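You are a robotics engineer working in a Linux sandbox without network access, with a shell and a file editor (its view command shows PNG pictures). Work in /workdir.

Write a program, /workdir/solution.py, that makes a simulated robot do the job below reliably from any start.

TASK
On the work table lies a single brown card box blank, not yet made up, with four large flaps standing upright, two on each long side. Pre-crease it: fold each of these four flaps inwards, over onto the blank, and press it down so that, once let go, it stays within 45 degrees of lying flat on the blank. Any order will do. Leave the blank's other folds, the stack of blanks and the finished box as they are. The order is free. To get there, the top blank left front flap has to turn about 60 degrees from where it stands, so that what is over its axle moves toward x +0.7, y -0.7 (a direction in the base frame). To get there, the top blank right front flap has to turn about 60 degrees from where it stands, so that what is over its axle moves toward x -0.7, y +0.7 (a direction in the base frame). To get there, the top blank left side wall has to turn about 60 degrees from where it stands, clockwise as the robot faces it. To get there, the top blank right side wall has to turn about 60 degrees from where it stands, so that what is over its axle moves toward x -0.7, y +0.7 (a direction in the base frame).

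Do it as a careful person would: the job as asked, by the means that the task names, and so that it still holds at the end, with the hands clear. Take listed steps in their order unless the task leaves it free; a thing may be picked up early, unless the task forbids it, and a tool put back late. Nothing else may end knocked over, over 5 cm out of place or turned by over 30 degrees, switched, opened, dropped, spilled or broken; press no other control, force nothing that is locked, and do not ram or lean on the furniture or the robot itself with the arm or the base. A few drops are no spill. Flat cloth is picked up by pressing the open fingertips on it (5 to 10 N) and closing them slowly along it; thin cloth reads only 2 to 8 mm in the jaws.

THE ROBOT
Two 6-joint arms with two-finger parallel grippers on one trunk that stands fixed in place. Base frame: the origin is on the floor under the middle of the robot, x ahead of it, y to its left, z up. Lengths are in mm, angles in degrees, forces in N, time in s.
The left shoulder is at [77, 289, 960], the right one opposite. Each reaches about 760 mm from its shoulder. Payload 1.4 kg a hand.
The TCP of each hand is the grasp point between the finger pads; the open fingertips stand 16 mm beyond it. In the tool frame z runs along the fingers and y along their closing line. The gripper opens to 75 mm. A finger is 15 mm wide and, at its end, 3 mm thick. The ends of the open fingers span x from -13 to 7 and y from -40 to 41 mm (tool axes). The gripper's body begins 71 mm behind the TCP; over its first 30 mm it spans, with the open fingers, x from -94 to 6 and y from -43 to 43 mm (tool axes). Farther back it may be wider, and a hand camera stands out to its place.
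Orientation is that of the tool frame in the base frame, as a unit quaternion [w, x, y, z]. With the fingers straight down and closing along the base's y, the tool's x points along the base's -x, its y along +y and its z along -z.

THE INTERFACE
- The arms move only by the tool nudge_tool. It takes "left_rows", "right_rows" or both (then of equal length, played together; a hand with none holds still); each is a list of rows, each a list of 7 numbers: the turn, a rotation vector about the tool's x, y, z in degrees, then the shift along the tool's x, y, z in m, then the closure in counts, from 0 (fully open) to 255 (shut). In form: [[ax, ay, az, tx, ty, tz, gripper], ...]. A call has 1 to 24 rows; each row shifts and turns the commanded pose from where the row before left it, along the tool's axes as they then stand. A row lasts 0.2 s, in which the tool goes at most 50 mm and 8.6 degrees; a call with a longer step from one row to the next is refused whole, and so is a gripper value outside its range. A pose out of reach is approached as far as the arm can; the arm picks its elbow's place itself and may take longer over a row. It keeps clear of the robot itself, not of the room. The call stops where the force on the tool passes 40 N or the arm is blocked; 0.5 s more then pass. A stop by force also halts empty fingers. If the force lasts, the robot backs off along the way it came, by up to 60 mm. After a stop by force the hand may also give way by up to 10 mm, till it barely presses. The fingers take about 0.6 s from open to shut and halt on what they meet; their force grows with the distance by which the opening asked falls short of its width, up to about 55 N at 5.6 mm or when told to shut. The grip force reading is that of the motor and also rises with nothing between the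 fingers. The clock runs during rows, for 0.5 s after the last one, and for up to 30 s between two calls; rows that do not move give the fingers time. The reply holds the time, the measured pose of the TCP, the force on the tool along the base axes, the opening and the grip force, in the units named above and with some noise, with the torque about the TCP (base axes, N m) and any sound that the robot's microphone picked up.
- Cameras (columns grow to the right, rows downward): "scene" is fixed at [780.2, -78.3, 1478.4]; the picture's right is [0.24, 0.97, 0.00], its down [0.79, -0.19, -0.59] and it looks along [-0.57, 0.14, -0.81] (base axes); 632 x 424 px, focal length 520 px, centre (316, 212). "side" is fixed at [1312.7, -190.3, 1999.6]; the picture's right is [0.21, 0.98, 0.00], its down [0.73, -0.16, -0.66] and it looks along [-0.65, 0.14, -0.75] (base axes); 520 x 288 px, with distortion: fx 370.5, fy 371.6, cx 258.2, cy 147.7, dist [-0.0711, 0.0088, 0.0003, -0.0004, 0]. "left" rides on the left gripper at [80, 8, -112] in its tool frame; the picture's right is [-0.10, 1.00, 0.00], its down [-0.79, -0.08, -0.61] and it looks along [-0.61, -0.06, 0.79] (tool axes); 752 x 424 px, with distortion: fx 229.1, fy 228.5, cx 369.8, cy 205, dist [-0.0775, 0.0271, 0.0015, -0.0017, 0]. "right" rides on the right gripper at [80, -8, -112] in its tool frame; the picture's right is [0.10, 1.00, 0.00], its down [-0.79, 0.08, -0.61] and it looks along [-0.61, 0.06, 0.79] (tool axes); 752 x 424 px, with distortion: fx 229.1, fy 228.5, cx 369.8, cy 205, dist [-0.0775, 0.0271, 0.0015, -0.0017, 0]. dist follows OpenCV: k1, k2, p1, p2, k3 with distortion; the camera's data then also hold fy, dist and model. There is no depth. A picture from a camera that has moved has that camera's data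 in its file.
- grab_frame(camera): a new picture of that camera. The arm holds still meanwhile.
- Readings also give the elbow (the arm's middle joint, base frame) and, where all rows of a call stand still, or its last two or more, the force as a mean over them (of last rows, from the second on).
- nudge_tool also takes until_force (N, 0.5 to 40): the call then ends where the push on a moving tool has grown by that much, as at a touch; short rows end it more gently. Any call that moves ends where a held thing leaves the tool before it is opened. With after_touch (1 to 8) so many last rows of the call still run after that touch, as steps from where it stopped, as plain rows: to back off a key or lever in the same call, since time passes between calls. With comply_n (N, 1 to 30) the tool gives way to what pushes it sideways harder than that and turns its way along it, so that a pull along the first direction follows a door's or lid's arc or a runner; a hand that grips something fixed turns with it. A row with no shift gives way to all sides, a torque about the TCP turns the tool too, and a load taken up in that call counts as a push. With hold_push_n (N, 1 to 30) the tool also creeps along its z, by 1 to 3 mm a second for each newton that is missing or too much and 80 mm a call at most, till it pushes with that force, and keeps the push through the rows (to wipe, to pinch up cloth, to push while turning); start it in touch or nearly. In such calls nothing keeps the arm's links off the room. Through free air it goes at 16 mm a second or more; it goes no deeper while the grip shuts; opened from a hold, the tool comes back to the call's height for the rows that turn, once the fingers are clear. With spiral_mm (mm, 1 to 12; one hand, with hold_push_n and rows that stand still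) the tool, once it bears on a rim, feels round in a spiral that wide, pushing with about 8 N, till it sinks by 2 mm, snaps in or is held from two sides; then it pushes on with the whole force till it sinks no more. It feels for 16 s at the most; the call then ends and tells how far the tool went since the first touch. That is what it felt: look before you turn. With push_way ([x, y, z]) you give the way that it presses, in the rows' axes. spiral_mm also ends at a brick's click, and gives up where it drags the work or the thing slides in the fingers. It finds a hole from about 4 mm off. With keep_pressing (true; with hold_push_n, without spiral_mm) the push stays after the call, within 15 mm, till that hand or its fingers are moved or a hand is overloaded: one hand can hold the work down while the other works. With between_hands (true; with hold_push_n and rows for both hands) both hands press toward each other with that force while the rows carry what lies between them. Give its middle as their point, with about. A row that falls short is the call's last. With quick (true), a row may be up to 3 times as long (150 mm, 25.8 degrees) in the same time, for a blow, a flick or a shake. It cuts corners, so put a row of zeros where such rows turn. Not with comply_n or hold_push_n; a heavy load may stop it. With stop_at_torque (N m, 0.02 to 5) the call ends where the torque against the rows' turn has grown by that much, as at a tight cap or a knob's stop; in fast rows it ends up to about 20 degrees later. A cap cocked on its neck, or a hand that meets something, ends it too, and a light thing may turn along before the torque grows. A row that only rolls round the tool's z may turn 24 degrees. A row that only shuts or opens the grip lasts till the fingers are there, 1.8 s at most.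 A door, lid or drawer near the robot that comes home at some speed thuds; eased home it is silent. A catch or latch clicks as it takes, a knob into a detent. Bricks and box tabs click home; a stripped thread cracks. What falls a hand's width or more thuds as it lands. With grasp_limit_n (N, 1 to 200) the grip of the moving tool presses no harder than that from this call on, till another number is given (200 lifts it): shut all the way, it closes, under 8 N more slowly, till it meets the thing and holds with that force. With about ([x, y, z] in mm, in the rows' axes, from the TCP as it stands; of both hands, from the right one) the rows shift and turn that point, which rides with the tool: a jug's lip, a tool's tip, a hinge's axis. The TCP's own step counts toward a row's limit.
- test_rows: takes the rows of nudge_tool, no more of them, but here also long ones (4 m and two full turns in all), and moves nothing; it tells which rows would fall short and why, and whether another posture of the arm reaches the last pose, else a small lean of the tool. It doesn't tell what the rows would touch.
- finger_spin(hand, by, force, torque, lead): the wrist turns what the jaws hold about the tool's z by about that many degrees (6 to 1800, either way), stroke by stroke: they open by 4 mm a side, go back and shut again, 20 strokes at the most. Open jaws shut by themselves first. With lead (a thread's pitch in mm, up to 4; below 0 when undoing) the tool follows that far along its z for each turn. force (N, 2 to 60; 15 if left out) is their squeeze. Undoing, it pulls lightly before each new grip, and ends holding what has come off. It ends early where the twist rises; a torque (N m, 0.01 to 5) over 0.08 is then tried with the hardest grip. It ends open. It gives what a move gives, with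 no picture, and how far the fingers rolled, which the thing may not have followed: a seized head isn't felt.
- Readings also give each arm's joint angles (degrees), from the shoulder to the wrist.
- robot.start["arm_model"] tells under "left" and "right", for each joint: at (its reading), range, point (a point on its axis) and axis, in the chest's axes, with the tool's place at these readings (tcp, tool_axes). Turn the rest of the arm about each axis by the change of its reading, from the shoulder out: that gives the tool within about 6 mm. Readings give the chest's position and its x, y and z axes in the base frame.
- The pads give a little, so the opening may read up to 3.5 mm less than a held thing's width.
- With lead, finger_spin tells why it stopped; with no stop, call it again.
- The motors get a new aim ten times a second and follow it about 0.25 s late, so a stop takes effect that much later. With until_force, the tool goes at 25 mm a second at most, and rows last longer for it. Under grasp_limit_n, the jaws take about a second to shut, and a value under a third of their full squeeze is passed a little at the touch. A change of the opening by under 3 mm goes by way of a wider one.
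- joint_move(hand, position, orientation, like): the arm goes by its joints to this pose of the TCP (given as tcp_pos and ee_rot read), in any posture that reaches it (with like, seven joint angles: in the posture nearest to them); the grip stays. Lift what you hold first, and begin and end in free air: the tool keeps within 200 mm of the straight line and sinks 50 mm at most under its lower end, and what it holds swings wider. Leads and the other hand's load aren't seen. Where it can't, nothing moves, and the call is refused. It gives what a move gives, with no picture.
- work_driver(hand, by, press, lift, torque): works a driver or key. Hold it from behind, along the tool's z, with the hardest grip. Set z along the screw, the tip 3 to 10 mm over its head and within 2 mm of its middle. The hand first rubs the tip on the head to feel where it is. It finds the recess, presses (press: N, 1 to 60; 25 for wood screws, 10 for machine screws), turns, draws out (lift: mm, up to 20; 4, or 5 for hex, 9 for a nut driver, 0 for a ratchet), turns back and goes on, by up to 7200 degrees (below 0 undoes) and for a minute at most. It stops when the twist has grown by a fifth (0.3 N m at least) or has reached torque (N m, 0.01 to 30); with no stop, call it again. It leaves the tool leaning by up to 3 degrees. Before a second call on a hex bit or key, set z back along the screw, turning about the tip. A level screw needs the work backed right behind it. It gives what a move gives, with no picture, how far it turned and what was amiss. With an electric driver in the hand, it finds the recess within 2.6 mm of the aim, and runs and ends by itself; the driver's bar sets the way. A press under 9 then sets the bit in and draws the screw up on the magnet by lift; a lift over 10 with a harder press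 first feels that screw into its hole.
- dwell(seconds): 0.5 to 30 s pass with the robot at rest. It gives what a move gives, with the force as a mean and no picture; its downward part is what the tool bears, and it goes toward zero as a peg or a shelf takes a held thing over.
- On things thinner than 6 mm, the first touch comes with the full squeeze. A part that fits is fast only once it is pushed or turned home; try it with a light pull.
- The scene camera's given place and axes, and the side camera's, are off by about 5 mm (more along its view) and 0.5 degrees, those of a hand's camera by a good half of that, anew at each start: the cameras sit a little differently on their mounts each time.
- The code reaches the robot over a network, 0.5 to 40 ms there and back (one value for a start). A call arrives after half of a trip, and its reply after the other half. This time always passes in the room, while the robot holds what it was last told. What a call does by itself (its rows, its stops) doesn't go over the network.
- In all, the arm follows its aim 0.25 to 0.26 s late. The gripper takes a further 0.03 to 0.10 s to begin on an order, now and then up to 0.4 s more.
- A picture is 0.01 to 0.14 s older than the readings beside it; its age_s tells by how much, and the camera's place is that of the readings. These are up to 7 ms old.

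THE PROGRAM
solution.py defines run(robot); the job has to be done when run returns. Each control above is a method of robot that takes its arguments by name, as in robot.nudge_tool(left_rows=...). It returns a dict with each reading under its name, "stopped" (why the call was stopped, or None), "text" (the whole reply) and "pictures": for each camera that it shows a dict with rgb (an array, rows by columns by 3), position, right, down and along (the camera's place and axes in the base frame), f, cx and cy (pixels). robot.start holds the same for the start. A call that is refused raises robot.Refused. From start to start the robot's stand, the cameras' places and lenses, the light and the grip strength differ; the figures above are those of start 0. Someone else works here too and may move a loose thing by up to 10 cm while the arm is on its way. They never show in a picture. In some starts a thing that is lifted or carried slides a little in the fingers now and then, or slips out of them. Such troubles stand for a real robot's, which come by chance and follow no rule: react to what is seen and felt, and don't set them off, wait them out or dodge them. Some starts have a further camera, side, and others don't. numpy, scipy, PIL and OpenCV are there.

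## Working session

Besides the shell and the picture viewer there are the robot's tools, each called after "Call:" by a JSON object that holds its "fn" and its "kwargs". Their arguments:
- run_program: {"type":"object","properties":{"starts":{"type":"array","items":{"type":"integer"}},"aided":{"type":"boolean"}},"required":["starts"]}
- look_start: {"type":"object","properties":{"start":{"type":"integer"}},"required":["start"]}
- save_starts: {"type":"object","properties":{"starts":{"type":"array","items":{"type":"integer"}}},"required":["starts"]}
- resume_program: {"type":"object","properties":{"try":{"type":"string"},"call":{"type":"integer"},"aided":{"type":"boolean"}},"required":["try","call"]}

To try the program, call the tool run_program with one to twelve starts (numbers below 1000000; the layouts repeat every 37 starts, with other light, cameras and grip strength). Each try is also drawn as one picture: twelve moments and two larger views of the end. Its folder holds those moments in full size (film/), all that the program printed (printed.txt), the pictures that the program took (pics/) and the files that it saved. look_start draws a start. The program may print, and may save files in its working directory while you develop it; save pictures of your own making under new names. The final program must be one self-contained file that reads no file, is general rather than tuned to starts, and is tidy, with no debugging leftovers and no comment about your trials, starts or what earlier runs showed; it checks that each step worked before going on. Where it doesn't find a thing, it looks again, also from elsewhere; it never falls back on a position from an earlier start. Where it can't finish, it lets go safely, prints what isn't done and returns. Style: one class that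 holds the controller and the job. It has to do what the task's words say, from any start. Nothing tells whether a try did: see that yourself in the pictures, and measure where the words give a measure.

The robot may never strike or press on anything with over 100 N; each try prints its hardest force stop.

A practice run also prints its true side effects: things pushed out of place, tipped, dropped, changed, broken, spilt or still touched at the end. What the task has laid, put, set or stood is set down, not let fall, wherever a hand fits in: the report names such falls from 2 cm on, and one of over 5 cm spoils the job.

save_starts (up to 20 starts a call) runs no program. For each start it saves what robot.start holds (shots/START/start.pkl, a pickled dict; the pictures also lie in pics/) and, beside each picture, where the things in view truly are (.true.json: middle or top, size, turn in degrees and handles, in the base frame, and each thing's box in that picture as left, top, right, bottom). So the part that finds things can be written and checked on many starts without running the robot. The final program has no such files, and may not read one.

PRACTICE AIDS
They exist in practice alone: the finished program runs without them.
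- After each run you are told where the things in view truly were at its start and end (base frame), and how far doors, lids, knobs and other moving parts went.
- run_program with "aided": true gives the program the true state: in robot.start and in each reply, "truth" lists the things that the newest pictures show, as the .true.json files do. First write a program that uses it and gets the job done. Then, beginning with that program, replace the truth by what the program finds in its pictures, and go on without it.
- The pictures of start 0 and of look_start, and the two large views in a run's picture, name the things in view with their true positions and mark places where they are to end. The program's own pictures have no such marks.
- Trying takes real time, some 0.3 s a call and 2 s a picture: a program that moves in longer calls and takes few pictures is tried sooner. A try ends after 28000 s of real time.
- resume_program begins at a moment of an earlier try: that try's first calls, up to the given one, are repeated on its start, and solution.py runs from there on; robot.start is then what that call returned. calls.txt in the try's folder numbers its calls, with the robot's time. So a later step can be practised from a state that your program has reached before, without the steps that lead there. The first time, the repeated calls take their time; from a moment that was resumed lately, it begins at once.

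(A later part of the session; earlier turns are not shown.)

View /workdir/dev/a.png

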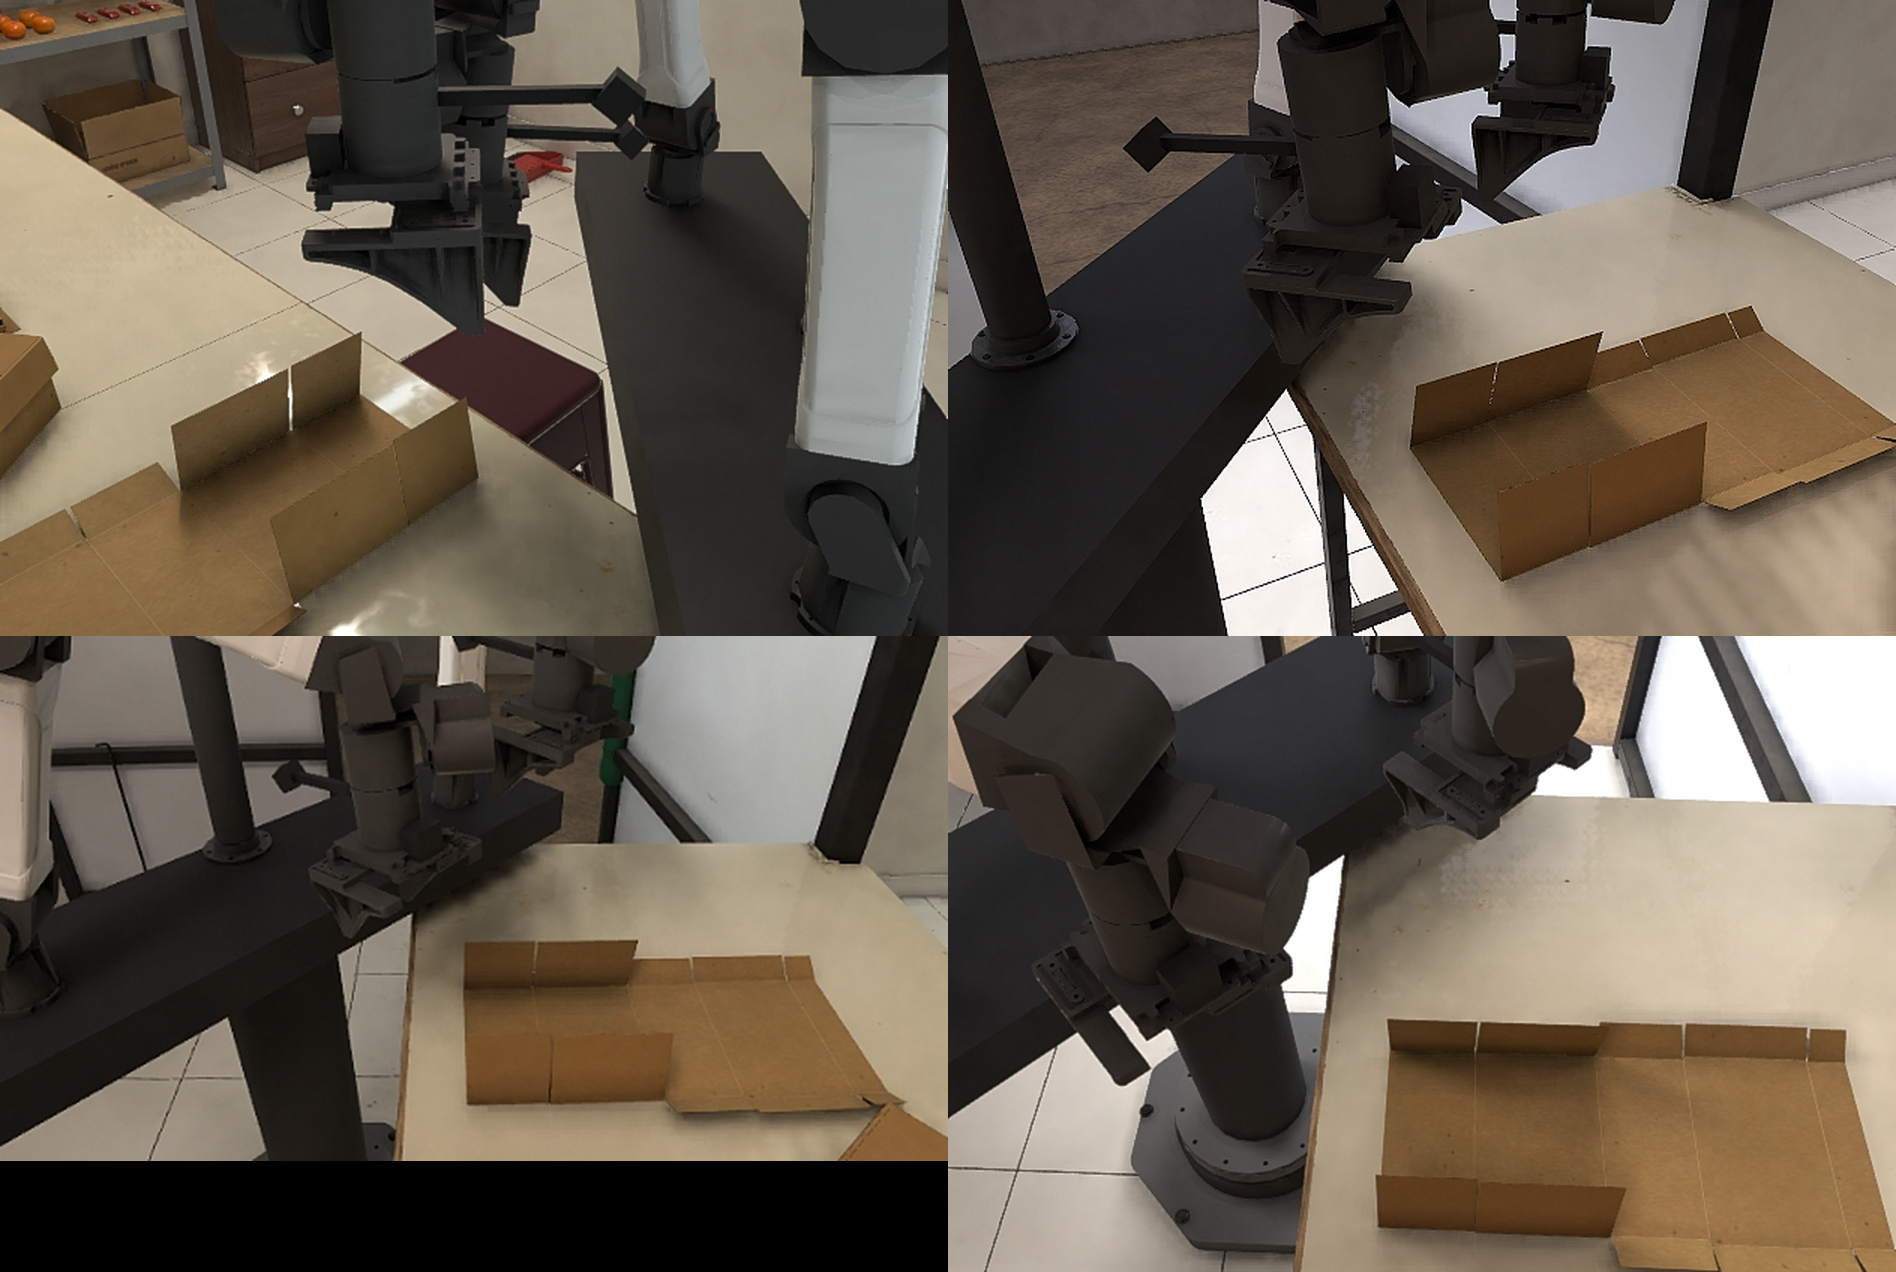

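View /workdir/dev/b.png

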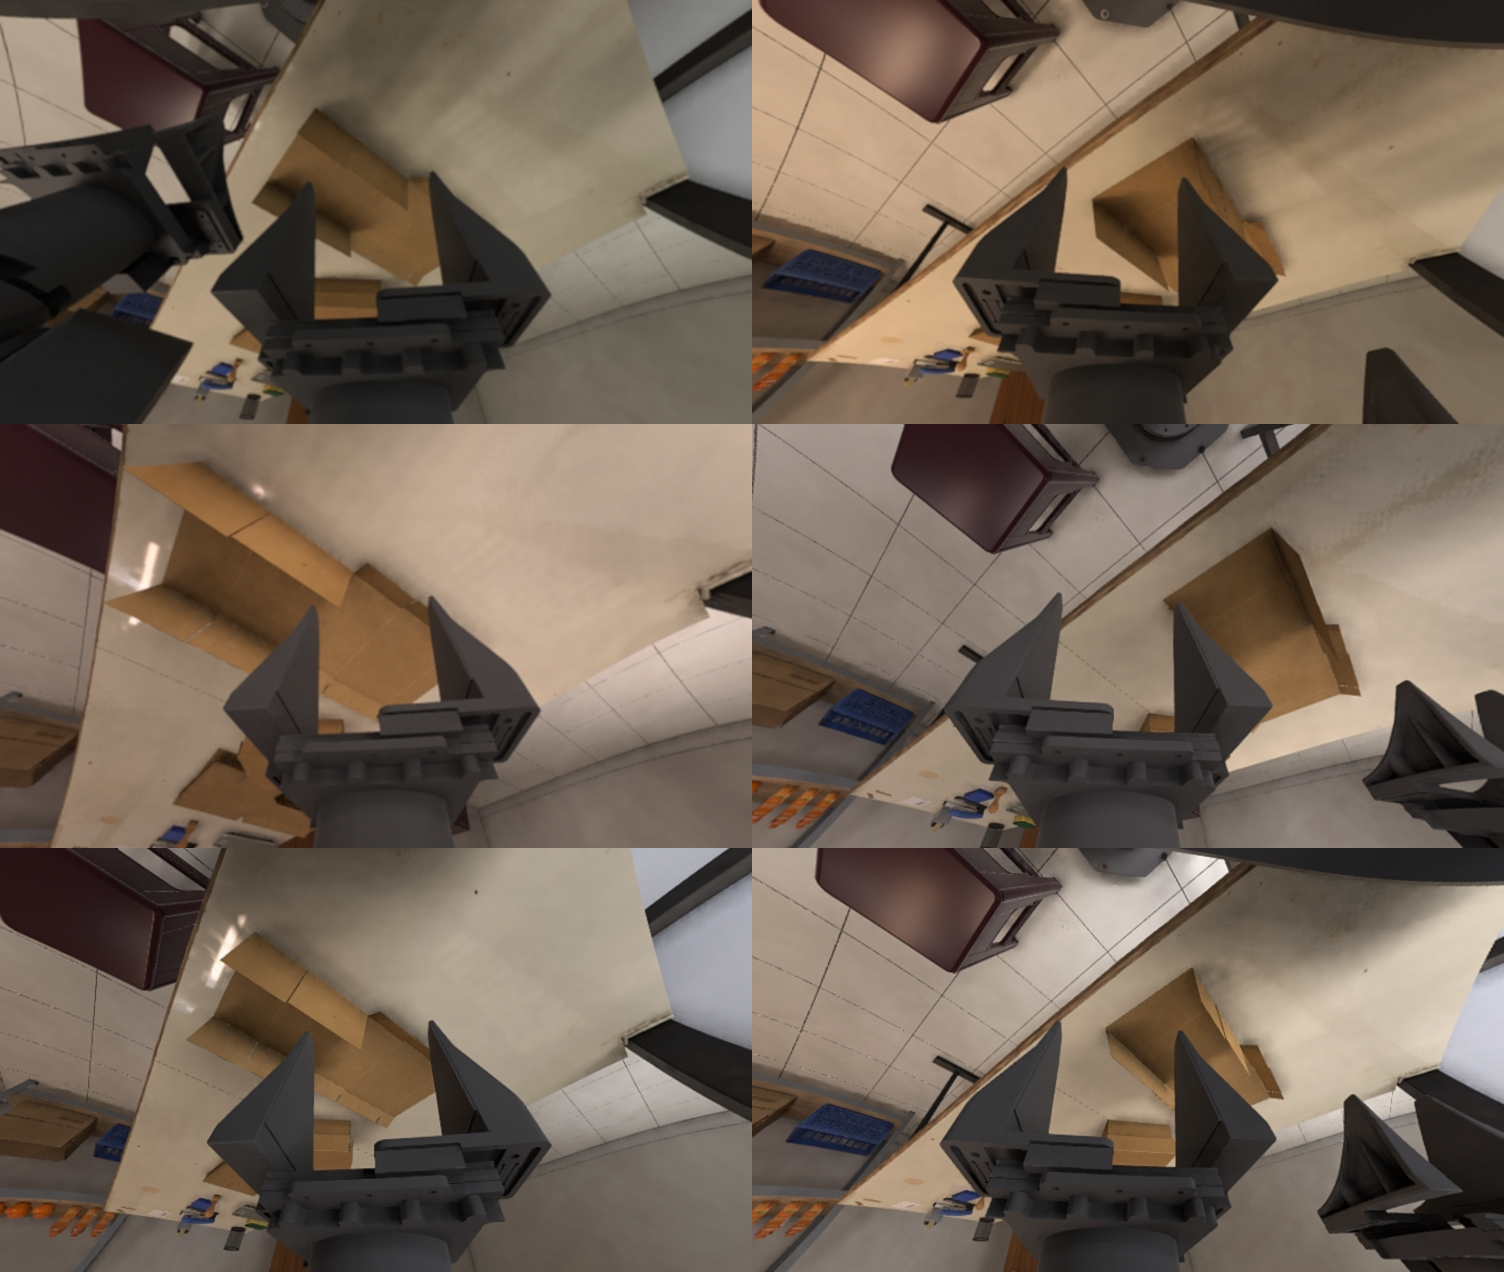

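```bash
cd /workdir; cat > dev/explib.py <<'E'
import numpy as np, time, pickle
from scipy.spatial.transform import Rotation as Rot
np.set_printoptions(precision=1, suppress=True, linewidth=200)
def q2R(q): return Rot.from_quat([q[1],q[2],q[3],q[0]]).as_matrix()
def R2q(R):
    q=Rot.from_matrix(R).as_quat(); return [float(q[3]),float(q[0]),float(q[1]),float(q[2])]
def frame(x,z):
    z=np.array(z,float); z/=np.linalg.norm(z); x=np.array(x,float); x=x-z*(x@z); x/=np.linalg.norm(x)
    return np.column_stack([x,np.cross(z,x),z])
NAMES=['left front flap','left side wall','right front flap','right side wall','front wall','back wall','left back flap','right back flap']
class X:
    def __init__(s,robot):
        s.r=robot; s.last=robot.start; s.T={}; s.upd(robot.start)
        s.cmd={h:s.pose(h) for h in('left','right')}; s.g={'left':0,'right':0}
        b=s.T.get('top blank')
        if b:
            s.c=np.array(b['centre'],float); a=np.radians(b['yaw']+90)
            s.B=np.array([[np.cos(a),-np.sin(a),0],[np.sin(a),np.cos(a),0],[0,0,1]])
    def upd(s,rep):
        if 'left_tcp_pos' in rep: s.last=rep
        tr=rep.get('truth')
        if tr:
            if isinstance(tr,dict): tr=tr.get('things',tr)
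            for t in tr: s.T[t['name']]=t
    def pose(s,h): return np.array(s.last[h+'_tcp_pos'],float), q2R(s.last[h+'_ee_rot'])
    def W(s,u,v,z): return s.c+s.B@np.array([u,v,z],float)
    def D(s,u,v,z): return s.B@np.array([u,v,z],float)
    def L(s,p): return s.B.T@(np.array(p)-s.c)
    def rows(s,h,path,step=30,turn=7):
        p,R=s.cmd[h]; out=[]
        for p1,R1 in path:
            rv=Rot.from_matrix(R.T@R1).as_rotvec()
            n=int(max(1,np.ceil(np.linalg.norm(p1-p)/step),np.ceil(np.degrees(np.linalg.norm(rv))/turn)))
            d=(p1-p)/n
            for i in range(n):
                out.append([*np.degrees(rv/n),*(R.T@d/1000),s.g[h]]); R=R@Rot.from_rotvec(rv/n).as_matrix(); p=p+d
        s.cmd[h]=(p,R)
        return [[float(v) for v in r] for r in out]
    def go(s,tag,left=None,right=None,step=30,turn=7,still=0,**kw):
        rr={h:s.rows(h,pa,step,turn) for h,pa in(('left',left),('right',right)) if pa is not None}
        n=max(len(r) for r in rr.values())+still
        for h in rr: rr[h]+= [[0,0,0,0,0,0,s.g[h]]]*(n-len(rr[h]))
        for i in range(0,n,24):
            rep=s.r.nudge_tool(**{h+'_rows':r[i:i+24] for h,r in rr.items()},**kw); s.upd(rep)
            if rep['stopped']: break
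        s.show(tag,rr.keys(),rep)
        return rep
    def show(s,tag,hs,rep):
        for h in hs:
            p,R=s.pose(h)
            print(f"{tag:10s} t={s.last['t']:.1f} {h[0]} at",s.L(p),'err',s.B.T@(p-s.cmd[h][0]),'rot',np.degrees(Rot.from_matrix(s.cmd[h][1].T@R).as_rotvec()),'F',s.B.T@np.array(s.last[h+'_contact_force']),'STOP '+str(rep['stopped']) if rep['stopped'] else '')
        s.state()
    def state(s):
        b=s.T.get('top blank')
        if b: print('           blank',s.L(b['centre']),b['yaw'],b['tilt'],[s.T.get('top blank '+n,{}).get('now') for n in NAMES])
    def look(s,cam='scene'):
        rep=s.r.grab_frame(camera=cam); s.upd(rep); return rep
E
cat > dev/e1.py <<'E'
def run(robot):
    x=X(robot)
    print(type(robot.start['truth']), str(robot.start['truth'])[:300])
    Rl=frame(x.D(0,1,0),[0,0,-1]); Rr=frame(x.D(0,1,0),x.D(0,0.2,-1))
    x.g['left']=0; x.g['right']=100
    rep=x.go('above',left=[(x.W(120,20,170),Rl)],right=[(x.W(-57,-115,150),Rr)])
    print(rep['text']); print(rep.keys(), rep['pictures'].keys())
    rep=x.go('still',left=[],right=[],still=2)
    rep=x.go('still',left=[],right=[],still=2)
    x.go('down',left=[(x.W(120,20,45),Rl)])
    rep=x.go('touch',left=[(x.W(120,20,-5),Rl)],until_force=6,step=5)
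    print(rep['text'])
    rep=x.go('hold',left=[],still=5,hold_push_n=12,keep_pressing=True)
    print(rep['text'])
    def arc(a,r): return x.W(-57,-85.5-r*np.cos(np.radians(a)),r*np.sin(np.radians(a)))-Rr@np.array([7,0,16])
    x.go('down',right=[(arc(75,62),Rr)])
    for a in (100,115,130,145,160,170,180,190):
        x.go(f'arc{a}',right=[(arc(a,58),Rr)],step=8); 
    for a in (170,150,130,100):
        x.go(f'arc{a}',right=[(arc(a,58),Rr)],step=8); 
    x.go('up',right=[(x.W(-57,-115,150),Rr)])
    for i in range(3):
        robot.dwell(seconds=10); x.look(); x.state()
    p,R=x.pose('left'); x.cmd['left']=(p,R)
    x.go('up',left=[(p+[0,0,150],R)])
    x.look(); x.state()
E
cat dev/explib.py dev/e1.py > solution.py
```

```text
(no output)
```

Call:
{"fn": "run_program", "kwargs": {"starts": [2], "aided": true}}

```text
start 2: the program ran to its end; ended at 57 s after 28 calls; force stops 0; side effects: none; picture: runs/003_start2/film.png
truly, at the start (base frame, mm): top blank left front flap middle [356.0, 70.0, 801.0], turned to 99.8 degrees (shut 90.0, open 0.0); top blank right front flap middle [466.0, -39.0, 801.0], turned to 99.8 degrees (shut 90.0, open 0.0); top blank left side wall middle [425.0, 141.0, 800.0], turned to 99.9 degrees (shut 90.0, open 0.0); top blank right side wall middle [537.0, 29.0, 800.0], turned to 99.9 degrees (shut 90.0, open 0.0); top blank left back flap middle [481.0, 224.0, 770.0], turned to 35.9 degrees (shut 90.0, open 0.0); top blank middle [481.0, 85.0, 760.0], turned -45.0 degrees; top blank front wall middle [412.0, 16.0, 760.0], turned to 0.0 degrees (shut 90.0, open 0.0); top blank back wall middle [551.0, 155.0, 760.0], turned to -0.0 degrees (shut 90.0, open 0.0); top blank left lid flap middle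 [549.0, 297.0, 770.0], turned to 37.8 degrees (shut 90.0, open 0.0); top blank lid middle [621.0, 225.0, 760.0], turned to -0.0 degrees (shut 90.0, open 0.0); top blank right back flap middle [621.0, 85.0, 769.0], turned to 28.9 degrees (shut 90.0, open 0.0); top blank left lip tab middle [604.0, 350.0, 770.0], turned to 36.2 degrees (shut 90.0, open 0.0); top blank right lid flap middle [694.0, 153.0, 768.0], turned to 27.9 degrees (shut 90.0, open 0.0); top blank lid lip middle [675.0, 279.0, 760.0], turned to 0.0 degrees (shut 90.0, open 0.0); kraft box lid lip middle [738.0, 37.0, 824.0], turned to 79.0 degrees (shut 90.0, open 0.0); top blank right lip tab middle [747.0, 208.0, 769.0], turned to 30.9 degrees (shut 90.0, open 0.0)
truly, at the end (base frame, mm): top blank left front flap middle [356.0, 70.0, 801.0], turned to 100.2 degrees (shut 90.0, open 0.0); top blank right front flap middle [466.0, -39.0, 801.0], turned to 100.2 degrees (shut 90.0, open 0.0); top blank left side wall middle [424.0, 141.0, 800.0], turned to 100.4 degrees (shut 90.0, open 0.0); top blank right side wall middle [536.0, 30.0, 800.0], turned to 100.1 degrees (shut 90.0, open 0.0); top blank left back flap middle [480.0, 225.0, 770.0], turned to 36.5 degrees (shut 90.0, open 0.0); top blank back wall middle [549.0, 156.0, 760.0], turned to -0.0 degrees (shut 90.0, open 0.0); top blank middle [480.0, 86.0, 760.0], turned -45.0 degrees; top blank left lid flap middle [547.0, 298.0, 770.0], turned to 37.9 degrees (shut 90.0, open 0.0); top blank front wall middle [411.0, 16.0, 760.0], turned to 0.0 degrees (shut 90.0, open 0.0); top blank lid middle [619.0, 227.0, 760.0], turned to -0.0 degrees (shut 90.0, open 0.0); top blank right back flap middle [620.0, 86.0, 769.0], turned to 28.8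 degrees (shut 90.0, open 0.0); top blank left lip tab middle [602.0, 352.0, 770.0], turned to 36.1 degrees (shut 90.0, open 0.0); top blank right lid flap middle [693.0, 155.0, 768.0], turned to 27.8 degrees (shut 90.0, open 0.0); top blank lid lip middle [673.0, 281.0, 760.0], turned to 0.0 degrees (shut 90.0, open 0.0); top blank right lip tab middle [745.0, 211.0, 769.0], turned to 30.9 degrees (shut 90.0, open 0.0); kraft box lid lip middle [738.0, 37.0, 824.0], turned to 79.0 degrees (shut 90.0, open 0.0)
truly, parts that move: top blank left front flap turns from 90 (shut) to 0 (open) degrees: 99.8 at the start, 99.8 to 100.2 on the way, 100.2 at the end; top blank right front flap turns from 90 (shut) to 0 (open) degrees: 99.8 at the start, 99.8 to 100.2 on the way, 100.2 at the end; top blank left side wall turns from 90 (shut) to 0 (open) degrees: 99.9 at the start, 99.9 to 100.4 on the way, 100.4 at the end; top blank right side wall turns from 90 (shut) to 0 (open) degrees: 99.9 at the start, 99.9 to 100.2 on the way, 100.1 at the end; top blank left back flap turns from 90 (shut) to 0 (open) degrees: 35.9 at the start, 35.9 to 36.5 on the way, 36.5 at the end; top blank front wall turns from 90 (shut) to 0 (open) degrees: 0 at the start, 0 to 0 on the way, 0 at the end; top blank back wall turns from 90 (shut) to 0 (open) degrees: -0 at the start, -0 to 0.1 on the way, -0 at the end; top blank left lid flap turns from 90 (shut) to 0 (open) degrees: 37.8 at the start, 37.8 to 37.9 on the way, 37.9 at the end
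8] F [ 5.  -0.6  0. ] 
           blank [0. 0. 0.] -45.0 0 [100.1, 100.1, 100.1, 100.1, 0.0, 0.1, 36.0, 28.9]
arc160     t=15.2 r at [-166.5   13.5   56.2] err [-109.5   54.5   22. ] rot [  2.4  -5.4 -19.9] F [ 5.8 -0.7 -0.1] 
           blank [0. 0. 0.] -45.0 0 [100.1, 100.1, 100.1, 100.1, 0.0, 0.1, 36.0, 28.9]
arc170     t=16.1 r at [-164.4   15.2   51.8] err [-107.4   53.6   27.4] rot [  1.7  -5.6 -19.9] F [ 1.5 -1.6  1.2] 
           blank [0. 0. 0.] -45.0 0 [100.1, 100.1, 100.1, 100.1, 0.0, 0.1, 36.0, 28.9]
arc180     t=17.1 r at [-163.3   15.4   44.3] err [-106.3   52.9   30. ] rot [  1.3  -5.8 -20.1] F [-2.3  0.4  2.1] 
           blank [0. 0. 0.] -45.0 0 [100.1, 100.1, 100.1, 100.1, 0.0, 0.1, 36.1, 28.9]
arc190     t=18.0 r at [-162.6   14.7   37.5] err [-105.6   53.1   33.3] rot [  1.4  -5.9 -20. ] F [-1.5  0.2  3. ] 
           blank [0. 0. 0.] -45.0 0 [100.1, 100.1, 100.2, 100.1, 0.0, 0.1, 36.1, 28.9]
arc170     t=19.1 r at [-169.6   16.1   40.1] err [-112.6   54.5   15.7] rot [  2.9  -5.2 -19.8] F [-0.6  0.5 -1.8] 
           blank [0. 0. 0.] -45.0 0 [100.1, 100.1, 100.2, 100.1, 0.0, 0.1, 36.1, 28.9]
arc150     t=20.2 r at [-167.9   13.4   59.4] err [-110.9   58.7   16.1] rot [  3.1  -5.2 -19.7] F [-0.6  0.6 -2.5] 
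           blank [0. 0. 0.] -45.0 0 [100.1, 100.1, 100.2, 100.1, 0.0, 0.1, 36.1, 28.9]
arc130     t=21.4 r at [-163.5    3.3   76.5] err [-106.5   61.5   17.8] rot [  2.9  -5.1 -19.8] F [ 1.9  0.1 -3.4] 
           blank [0. 0. 0.] -45.0 0 [100.1, 100.2, 100.2, 100.1, 0.0, 0.1, 36.1, 28.8]
arc100     t=22.7 r at [-152.   -21.2  100.6] err [-95.   64.2  29.2] rot [  1.5  -5.6 -19.9] F [-6.4  2.1  0. ] 
           blank [0. 0. 0.] -45.0 0 [100.2, 100.2, 100.2, 100.2, 0.0, 0.1, 36.1, 28.8]
up         t=24.0 r at [-146.2  -41.3  181.4] err [-89.2  73.7  31.4] rot [  1.5  -5.6 -19.9] F [-12.6   3.8  -3.4] 
           blank [0. 0. 0.] -45.0 0 [100.2, 100.2, 100.2, 100.2, 0.0, 0.1, 36.1, 28.8]
           blank [0. 0. 0.] -45.0 0 [100.2, 100.2, 100.2, 100.2, 0.0, 0.1, 36.1, 28.8]
           blank [0. 0. 0.] -45.0 0 [100.2, 100.2, 100.2, 100.2, 0.0, 0.1, 36.1, 28.8]
           blank [0. 0. 0.] -45.0 0 [100.2, 100.2, 100.2, 100.2, 0.0, 0.1, 36.1, 28.8]
up         t=57.2 l at [ 61.3  67.8 117.8] err [ -3.1   2.  -46.4] rot [-0.2  1.9 -0. ] F [ 2.3 -1.6 -1.5] 
           blank [-0.   1.4  0. ] -45.0 0 [100.2, 100.4, 100.2, 100.1, 0.0, -0.0, 36.5, 28.8]
           blank [-0.   1.4  0. ] -45.0 0 [100.2, 100.4, 100.2, 100.1, 0.0, -0.0, 36.5, 28.8]
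```

```bash
cd /workdir; head -c 6000 runs/003_start2/printed.txt | grep -v '^ *blank'; ls runs/003_start2 runs/003_start2/pics | head -20; head -5 runs/003_start2/calls.txt | cut -c1-300
```

```text
<class 'list'> [{'name': 'top blank left front flap', 'centre': [356.0, 70.0, 801.0], 'handles': [[353.0, 74.0, 772.0]], 'moves': 'turns', 'axis': [0.71, 0.71, 0.0], 'pivot': [352.0, 76.0, 760.0], 'now': 99.8, 'shut_open': [90.0, 0.0]}, {'name': 'top blank right front flap', 'centre': [466.0, -39.0, 801.0], 'handl
above      t=1.6 l at [ 61.7  70.6 181.4] err [-58.3  50.6  11.4] rot [ -0.7  -1.3 -17.2] F [-0.9 -1.6 -0.6] 
above      t=1.6 r at [-146.3  -41.5  181.9] err [-89.3  73.5  31.9] rot [  1.4  -5.7 -20.4] F [-12.4   3.6  -3.8] 
t: 1.6
left_tcp_pos: [474.7, 178.6, 941.4]
left_ee_rot: [0.013, 0.24, 0.971, 0.001]
left_contact_force: [0.5, -1.8, -0.6]
left_wrist_torque: [0.04, 0.0, 0.05]
left_opening: 75.0
left_grasp_force: 0.0
left_joint angles: [17.5, 50.2, 0.0, 41.3, 87.1, 90.3, -10.4]
left_elbow: [276.0, 233.1, 1130.6]
left hand out of reach, approached as far as the arm can: row 5 (row 5: joint 4 at its end (1 is at the shoulder); short by 21.0 mm and 4.0 degrees)
right_tcp_pos: [406.9, -47.8, 941.9]
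right_ee_rot: [-0.042, 0.212, 0.976, 0.023]
right_contact_force: [-11.3, -6.2, -3.8]
right_wrist_torque: [-0.04, -0.1, 0.04]
right_opening: 46.2
right_grasp_force: 0.1
right_joint angles: [29.3, 46.0, 0.0, 50.0, 85.9, 84.8, 53.7]
right_elbow: [245.0, -197.1, 1143.7]
left joints allow a turn about the tool's z of: [110.0, -130.0]
right joints allow a turn about the tool's z of: [60.0, -10.0]
chest position: [-0.1, -0.2, 959.9]
chest axes: [[1.0, 0.0, 0.0], [0.0, 1.0, 0.0], [0.0, 0.0, 1.0]]
dict_keys(['stopped', 'text', 't', 'left_tcp_pos', 'left_ee_rot', 'left_contact_force', 'left_wrist_torque', 'left_opening', 'left_grasp_force', 'left_joint angles', 'left_elbow', 'left hand out of reach, approached as far as the arm can', 'right_tcp_pos', 'right_ee_rot', 'right_contact_force', 'right_wrist_torque', 'right_opening', 'right_grasp_force', 'right_joint angles', 'right_elbow', "left joints allow a turn about the tool's z of", "right joints allow a turn about the tool's z of", 'chest position', 'chest axes', 'truth', 'pictures']) dict_keys([])
still      t=2.5 l at [ 61.7  70.6 181.2] err [-58.3  50.6  11.2] rot [ -0.7  -1.2 -17.2] F [-2.4  4.4 -0.9] 
still      t=2.5 r at [-146.1  -42.6  182.2] err [-89.1  72.4  32.2] rot [  1.4  -5.8 -20.3] F [-8.1  2.5 -1.9] 
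still      t=3.5 l at [ 61.7  70.6 181.2] err [-58.3  50.6  11.2] rot [ -0.7  -1.2 -17.2] F [-3.1  4.8 -0.1] 
still      t=3.5 r at [-146.2  -42.6  182.2] err [-89.2  72.4  32.2] rot [  1.4  -5.8 -20.3] F [-6.1  1.8 -2. ] 
down       t=5.0 l at [64.2 67.6 58.4] err [-55.8  47.6  13.4] rot [ -0.7  -1.3 -17.2] F [ 0.1 -0.8  1.7] 
touch      t=7.5 l at [64.8 66.  16.6] err [-55.2  46.   21.6] rot [ -0.6  -1.5 -17.2] F [ 1.6 -4.2  5.6] 
t: 7.5
left_tcp_pos: [480.2, 177.5, 776.6]
left_ee_rot: [0.014, 0.24, 0.971, 0.0]
left_contact_force: [4.1, -1.9, 5.6]
left_wrist_torque: [-0.1, 0.11, 0.01]
left_opening: 75.0
left_grasp_force: 0.1
left_joint angles: [17.3, 55.9, 0.0, 68.8, 53.8, 90.1, -10.5]
left_elbow: [287.1, 227.7, 1103.6]
right_tcp_pos: [408.0, -48.5, 942.2]
right_ee_rot: [-0.041, 0.213, 0.976, 0.023]
right_contact_force: [-7.0, -3.0, -1.8]
right_wrist_torque: [-0.01, -0.03, 0.01]
right_opening: 46.2
right_grasp_force: 0.1
right_joint angles: [29.1, 46.0, 0.0, 49.9, 85.9, 84.8, 53.7]
right_elbow: [243.1, -198.6, 1144.6]
left joints allow a turn about the tool's z of: [110.0, -130.0]
chest position: [-0.2, -0.2, 959.9]
chest axes: [[1.0, 0.0, 0.0001], [0.0, 1.0, 0.0], [-0.0001, 0.0, 1.0]]
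hold       t=9.1 l at [64.9 66.3 15.6] err [-55.1  46.3  20.6] rot [ -0.1  -1.6 -17.2] F [0.9 0.1 9.9] 
t: 9.1
left_tcp_pos: [480.0, 177.8, 775.6]
left_ee_rot: [0.013, 0.24, 0.971, -0.004]
left_contact_force: [0.6, 0.7, 9.9]
left_mean force: [0.45, -0.3, 8.95]
left_still pressing with: 12
left_wrist_torque: [-0.23, 0.23, 0.06]
left_opening: 74.9
left_grasp_force: 0.1
left_joint angles: [17.2, 56.0, 0.0, 68.9, 53.6, 89.6, -10.7]
left_elbow: [287.4, 228.9, 1109.6]
right_tcp_pos: [408.1, -48.5, 942.2]
right_ee_rot: [-0.041, 0.213, 0.976, 0.023]
right_contact_force: [-6.3, -3.1, -1.8]
right_mean force: [-6.28, -2.8, -1.79]
right_wrist_torque: [-0.01, -0.07, -0.05]
right_opening: 46.2
right_grasp_force: 0.0
right_joint angles: [29.1, 46.0, 0.0, 49.9, 85.9, 84.8, 53.7]
right_elbow: [243.1, -198.6, 1144.6]
left joints allow a turn about the tool's z of: [110.0, -130.0]
chest position: [-0.2, -0.2, 959.9]
chest axes: [[1.0, 0.0, 0.0001], [0.0, 1.0, 0.0], [-0.0001, 0.0, 1.0]]
down       t=10.2 r at [-141.8  -46.   112. ] err [-84.8  65.5  37.8] rot [  1.2  -5.8 -20.1] F [ 2.8 -1.3  2. ] 
arc100     t=11.5 r at [-153.9  -23.3   94.3] err [-96.9  62.1  22.9] rot [  2.7  -5.1 -19.9] F [ 5.7 -2.2 -0.1] 
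arc115     t=12.4 r at [-158.7   -9.8   87.8] err [-101.7   61.2   20.9] rot [  2.9  -5.1 -19.9] F [ 6.9 -1.7  0. ] 
arc130     t=13.4 r at [-162.2    0.7   79.6] err [-105.2   58.9   20.9] rot [  2.9  -5.1 -19.9] F [ 5.9 -1.4 -1.9] 
arc145     t=14.3 r at [-164.4    8.    67.8] err [-107.4   56.    20.2] rot [  2.7  -5.3 -19.8] F [ 5.  -0.6  0. ] 
runs/003_start2:
calls.txt
film
film.png
pics
printed.txt
solution.py

runs/003_start2/pics:
000_left.json
000_left.png
000_right.json
000_right.png
000_scene.json
000_scene.png
000_side.json
000_side.png
026_scene.json
026_scene.png
029_scene.json
1 1.6 s nudge_tool
2 2.5 s nudge_tool
3 3.5 s nudge_tool
4 5.0 s nudge_tool
5 7.5 s nudge_tool
```

```bash
cd /workdir; cat > dev/kin.py <<'E'
class Kin:
    def __init__(s, model, chest):
        live=[i for i,a in enumerate(model['axis']) if np.linalg.norm(a)>0.5]
        s.live=live
        s.q0=np.radians(model['at'])[live]; s.lim=np.radians(model['range'])[live]
        s.pt=np.array(model['point'])[live]+chest; s.ax=np.array(model['axis'])[live]
        s.ax/=np.linalg.norm(s.ax,axis=1)[:,None]
        s.tcp=np.array(model['tcp'])+chest; s.R=Rot.from_matrix(np.array(model['tool_axes']).T).as_matrix()
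    def fk(s,q):
        R=np.eye(3); t=np.zeros(3); pts=[]; axs=[]
        turns=Rot.from_rotvec(s.ax*(q-s.q0)[:,None]).as_matrix()
        for p,a,T in zip(s.pt,s.ax,turns):
            pts.append(R@p+t); axs.append(R@a)
            t=t+R@(p-T@p); R=R@T
        return R@s.tcp+t, R@s.R, np.array(pts), np.array(axs)
    def jac(s,q):
        p,R,pts,axs=s.fk(q); return np.vstack([np.cross(axs,p-pts).T,axs.T])
    def ik(s,p,R,q=None):
        q=s.q0.copy() if q is None else q.copy()
        for i in range(40):
            p1,R1,pts,axs=s.fk(q)
            e=np.r_[(p-p1)/300,Rot.from_matrix(R@R1.T).as_rotvec()]
            if np.abs(e).max()<1e-3: return q,np.degrees(np.minimum(q-s.lim[:,0],s.lim[:,1]-q).min())
            J=np.vstack([np.cross(axs,p1-pts).T/300,axs.T])
            d=np.linalg.solve(J.T@J+1e-3*np.eye(6),J.T@e); q=q+d*min(1,0.4/np.abs(d).max())
            q=np.clip(q,s.lim[:,0]-0.3,s.lim[:,1]+0.3)
        return q,-99
E
cat dev/explib.py dev/kin.py > dev/L.py
cat > dev/t1.py <<'E'
from L import *
st=pickle.load(open('../shots/2/start.pkl','rb'))
K={h:Kin(st['arm_model'][h],np.array([0,0,960.])) for h in('left','right')}
print(K['left'].fk(np.radians([17.5,50.2,41.3,87.1,90.3,-10.4]))[0],[474.7,178.6,941.4])
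print(K['right'].fk(np.radians([29.3,46,50,85.9,84.8,53.7]))[0],[406.9,-47.8,941.9])
B=Rot.from_euler('z',45,degrees=True).as_matrix()
for c in ([516,49,760],[445,120,760],[587,120,760],[587,-22,760],[374,49,760],[374,191,760]):
  print(c)
  for h,sg in(('left',1),('right',-1)):
    for mode,xd in (('xv',[0,1,0]),('xu',[-1,0,0])):
      for tl,tu in ((20,0),(35,0),(30,20)):
        z=np.array([np.tan(np.radians(tu)),-sg*np.tan(np.radians(tl)),-1]); R=frame(B@xd,B@z)
        o=[]
        for P in ([-57,sg*115,140],[-57,sg*100,60],[-57,sg*45,-15]):
            q,m=K[h].ik(c+B@P,R); o.append(round(m))
        print('  ',h,mode,tl,tu,o,np.degrees(q).round(),end='') if 0 else print(f' {h[0]}{mode}{tl},{tu}:{o}',end='')
      print()
E
cd dev; python3 t1.py
```

```text
[474.6 178.5 941.3] [474.7, 178.6, 941.4]
[406.8 -47.6 942. ] [406.9, -47.8, 941.9]
[516, 49, 760]
 lxv20,0:[47, 62, 67] lxv35,0:[58, 53, 65] lxv30,20:[60, 56, 69]
 lxu20,0:[49, 48, 45] lxu35,0:[48, 46, 45] lxu30,20:[41, 41, 39]
 rxv20,0:[-99, -99, -99] rxv35,0:[-99, -99, -99] rxv30,20:[-99, -99, 32]
 rxu20,0:[-99, -99, -99] rxu35,0:[-99, -99, -99] rxu30,20:[-99, -99, 17]
[445, 120, 760]
 lxv20,0:[50, 45, 54] lxv35,0:[38, 30, 38] lxv30,20:[38, 31, 41]
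 lxu20,0:[46, 39, 48] lxu35,0:[32, 26, 35] lxu30,20:[30, 22, 32]
 rxv20,0:[-99, -99, 15] rxv35,0:[-99, -99, -99] rxv30,20:[15, 34, 46]
 rxu20,0:[-99, -99, -99] rxu35,0:[-99, -99, -99] rxu30,20:[-99, 25, 47]
[587, 120, 760]
 lxv20,0:[41, 56, 60] lxv35,0:[63, 64, 71] lxv30,20:[65, 61, 71]
 lxu20,0:[44, 59, 57] lxu35,0:[61, 60, 56] lxu30,20:[55, 54, 50]
 rxv20,0:[-99, -99, -99] rxv35,0:[-99, -99, -99] rxv30,20:[-99, -99, -99]
 rxu20,0:[-99, -99, -99] rxu35,0:[-99, -99, -99] rxu30,20:[-99, -99, -99]
[587, -22, 760]
 lxv20,0:[34, 47, 38] lxv35,0:[62, 75, 59] lxv30,20:[57, 70, 56]
 lxu20,0:[42, 44, 42] lxu35,0:[43, 43, 41] lxu30,20:[38, 38, 37]
 rxv20,0:[-99, -99, -99] rxv35,0:[-99, -99, -99] rxv30,20:[-99, -99, -99]
 rxu20,0:[-99, -99, -99] rxu35,0:[-99, -99, -99] rxu30,20:[-99, -99, -99]
[374, 49, 760]
 lxv20,0:[49, 42, 51] lxv35,0:[34, 26, 35] lxv30,20:[42, 35, 44]
 lxu20,0:[35, 31, 34] lxu35,0:[24, 16, 27] lxu30,20:[23, 21, 24]
 rxv20,0:[9, 26, 43] rxv35,0:[-1, 16, 35] rxv30,20:[32, 48, 51]
 rxu20,0:[1, 20, 37] rxu35,0:[-13, 9, 30] rxu30,20:[28, 45, 55]
[374, 191, 760]
 lxv20,0:[35, 24, 30] lxv35,0:[25, 12, 16] lxv30,20:[22, 10, 16]
 lxu20,0:[32, 21, 26] lxu35,0:[23, 11, 15] lxu30,20:[18, 4, 9]
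 rxv20,0:[-99, 12, 29] rxv35,0:[-99, 3, 26] rxv30,20:[35, 40, 33]
 rxu20,0:[-99, -99, -99] rxu35,0:[-99, -99, -99] rxu30,20:[25, 42, 55]
```

```bash
cd /workdir; cat > dev/e2.py <<'E'
TIP=np.array([-3,0,16.])
def run(robot):
    x=X(robot)
    R={'left':frame(x.D(0,1,0),x.D(0.2,-0.55,-1)),'right':frame(x.D(0,1,0),x.D(0.7,0.45,-1))}
    S={'left':1,'right':-1}
    x.g['left']=255; x.g['right']=255
    def P(h,u,v,z): return (x.W(u,S[h]*v,z)-R[h]@TIP,R[h])
    def both(tag,u,v,z,**kw):
        rep=x.go(tag,left=[P('left',u,v,z)],right=[P('right',u,v,z)],**kw)
        for k in rep:
            if 'reach' in k or 'clear' in k or 'short' in k: print('!!',k,rep[k])
    def arc(a,r): return 85.5+r*np.cos(np.radians(a)),r*np.sin(np.radians(a))
    for u in (-98,0):
        both('above',u,115,140)
        both('down',u,112,60)
        for a in (95,115,130,145,160,170,180):
            both(f'arc{a}',u,*arc(a,55),step=8)
            if a in(130,180): x.look('scene')
        both('press',u,32,-25,step=8)
        x.look('scene');x.look('left');x.look('right')
        both('lift',u,60,50,step=8)
        both('lift',u,100,120,step=20)
        for i in range(3):
            x.upd(robot.dwell(seconds=10)); x.state()
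        x.look('scene');x.look('left');x.look('right');x.look('side');x.state()
    print('\n'*2000)
E
cat dev/explib.py dev/e2.py > solution.py
```

```text
(no output)
```

Call:
{"fn": "run_program", "kwargs": {"starts": [1], "aided": true}}

```text
start 1: the program ran to its end; ended at 95 s after 48 calls; force stops 0; side effects: none; picture: runs/004_start1/film.png
truly, at the start (base frame, mm): top blank left front flap middle [321.0, 106.0, 801.0], turned to 99.8 degrees (shut 90.0, open 0.0); top blank right front flap middle [431.0, -4.0, 801.0], turned to 99.8 degrees (shut 90.0, open 0.0); top blank left side wall middle [390.0, 176.0, 800.0], turned to 99.9 degrees (shut 90.0, open 0.0); top blank right side wall middle [501.0, 64.0, 800.0], turned to 99.9 degrees (shut 90.0, open 0.0); top blank front wall middle [376.0, 51.0, 760.0], turned to 0.0 degrees (shut 90.0, open 0.0); top blank middle [445.0, 120.0, 760.0], turned -45.0 degrees; top blank left back flap middle [446.0, 260.0, 770.0], turned to 35.9 degrees (shut 90.0, open 0.0); top blank back wall middle [515.0, 190.0, 760.0], turned to -0.0 degrees (shut 90.0, open 0.0); top blank left lid flap middle [514.0, 332.0, 770.0], turned to 37.8 degrees (shut 90.0, open 0.0); top blank right back flap middle [586.0, 120.0, 769.0], turned to 28.9 degrees (shut 90.0, open 0.0); top blank lid middle [586.0, 261.0, 760.0], turned to -0.0 degrees (shut 90.0, open 0.0); top blank left lip tab middle [569.0, 386.0, 770.0], turned to 36.2 degrees (shut 90.0, open 0.0); top blank right lid flap middle [658.0, 188.0, 768.0], turned to 27.9 degrees (shut 90.0, open 0.0)
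truly, at the end (base frame, mm): top blank left front flap middle [342.0, 93.0, 768.0], turned to 169.5 degrees (shut 90.0, open 0.0); top blank right front flap middle [400.0, 27.0, 768.0], turned to 169.4 degrees (shut 90.0, open 0.0); top blank left side wall middle [414.0, 160.0, 768.0], turned to 169.5 degrees (shut 90.0, open 0.0); top blank right side wall middle [475.0, 91.0, 768.0], turned to 169.7 degrees (shut 90.0, open 0.0); top blank middle [445.0, 125.0, 760.0], turned -49.0 degrees; top blank left back flap middle [454.0, 264.0, 770.0], turned to 36.1 degrees (shut 90.0, open 0.0); top blank right back flap middle [584.0, 116.0, 769.0], turned to 28.9 degrees (shut 90.0, open 0.0); top blank front wall middle [371.0, 61.0, 760.0], turned to 0.0 degrees (shut 90.0, open 0.0); top blank back wall middle [519.0, 190.0, 760.0], turned to -0.0 degrees (shut 90.0, open 0.0); kraft box lid lip middle [703.0, 72.0, 824.0], turned to 79.0 degrees (shut 90.0, open 0.0); kraft box front wall middle [709.0, 71.0, 801.0], turned to 90.3 degrees (shut 90.0, open 0.0); top blank right lid flap middle [661.0, 179.0, 768.0], turned to 27.8 degrees (shut 90.0, open 0.0); top blank left lid flap middle [527.0, 332.0, 770.0], turned to 37.9 degrees (shut 90.0, open 0.0); top blank lid middle [593.0, 256.0, 760.0], turned to -0.0 degrees (shut 90.0, open 0.0); kraft box left lip tab middle [730.0, 157.0, 821.0], turned to 90.0 degrees (shut 90.0, open 0.0); kraft box lid middle [764.0, 64.0, 843.0], turned to 90.6 degrees (shut 90.0, open 0.0)
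truly, parts that move: top blank left front flap turns from 90 (shut) to 0 (open) degrees: 99.8 at the start, 99.8 to 176.1 on the way, 169.5 at the end; top blank right front flap turns from 90 (shut) to 0 (open) degrees: 99.8 at the start, 99.8 to 176 on the way, 169.4 at the end; top blank left side wall turns from 90 (shut) to 0 (open) degrees: 99.9 at the start, 99.9 to 176 on the way, 169.5 at the end; top blank right side wall turns from 90 (shut) to 0 (open) degrees: 99.9 at the start, 99.9 to 176 on the way, 169.7 at the end; top blank front wall turns from 90 (shut) to 0 (open) degrees: 0 at the start, 0 to 0.1 on the way, 0 at the end; top blank left back flap turns from 90 (shut) to 0 (open) degrees: 35.9 at the start, 35.9 to 36.1 on the way, 36.1 at the end; top blank back wall turns from 90 (shut) to 0 (open) degrees: -0 at the start, -0.1 to 0.1 on the way, -0 at the end; top blank left lid flap turns from 90 (shut) to 0 (open) degrees: 37.8 at the start, 37.8 to 37.9 on the way, 37.9 at the end
4] rot [ 1.1 -0.   0.6] F [ 7.4 -1.5 -2.1] 
           blank [3.5 3.5 0. ] -49.0 0 [169.5, 169.5, 169.4, 169.7, 0.0, -0.0, 36.1, 28.9]
           blank [3.5 3.5 0. ] -49.0 0 [169.5, 169.5, 169.4, 169.7, 0.0, -0.0, 36.1, 28.9]
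           blank [3.5 3.5 0. ] -49.0 0 [169.5, 169.5, 169.4, 169.7, 0.0, -0.0, 36.1, 28.9]
           blank [3.5 3.5 0. ] -49.0 0 [169.5, 169.5, 169.4, 169.7, 0.0, -0.0, 36.1, 28.9]
           blank [3.5 3.5 0. ] -49.0 0 [169.5, 169.5, 169.4, 169.7, 0.0, -0.0, 36.1, 28.9]
```

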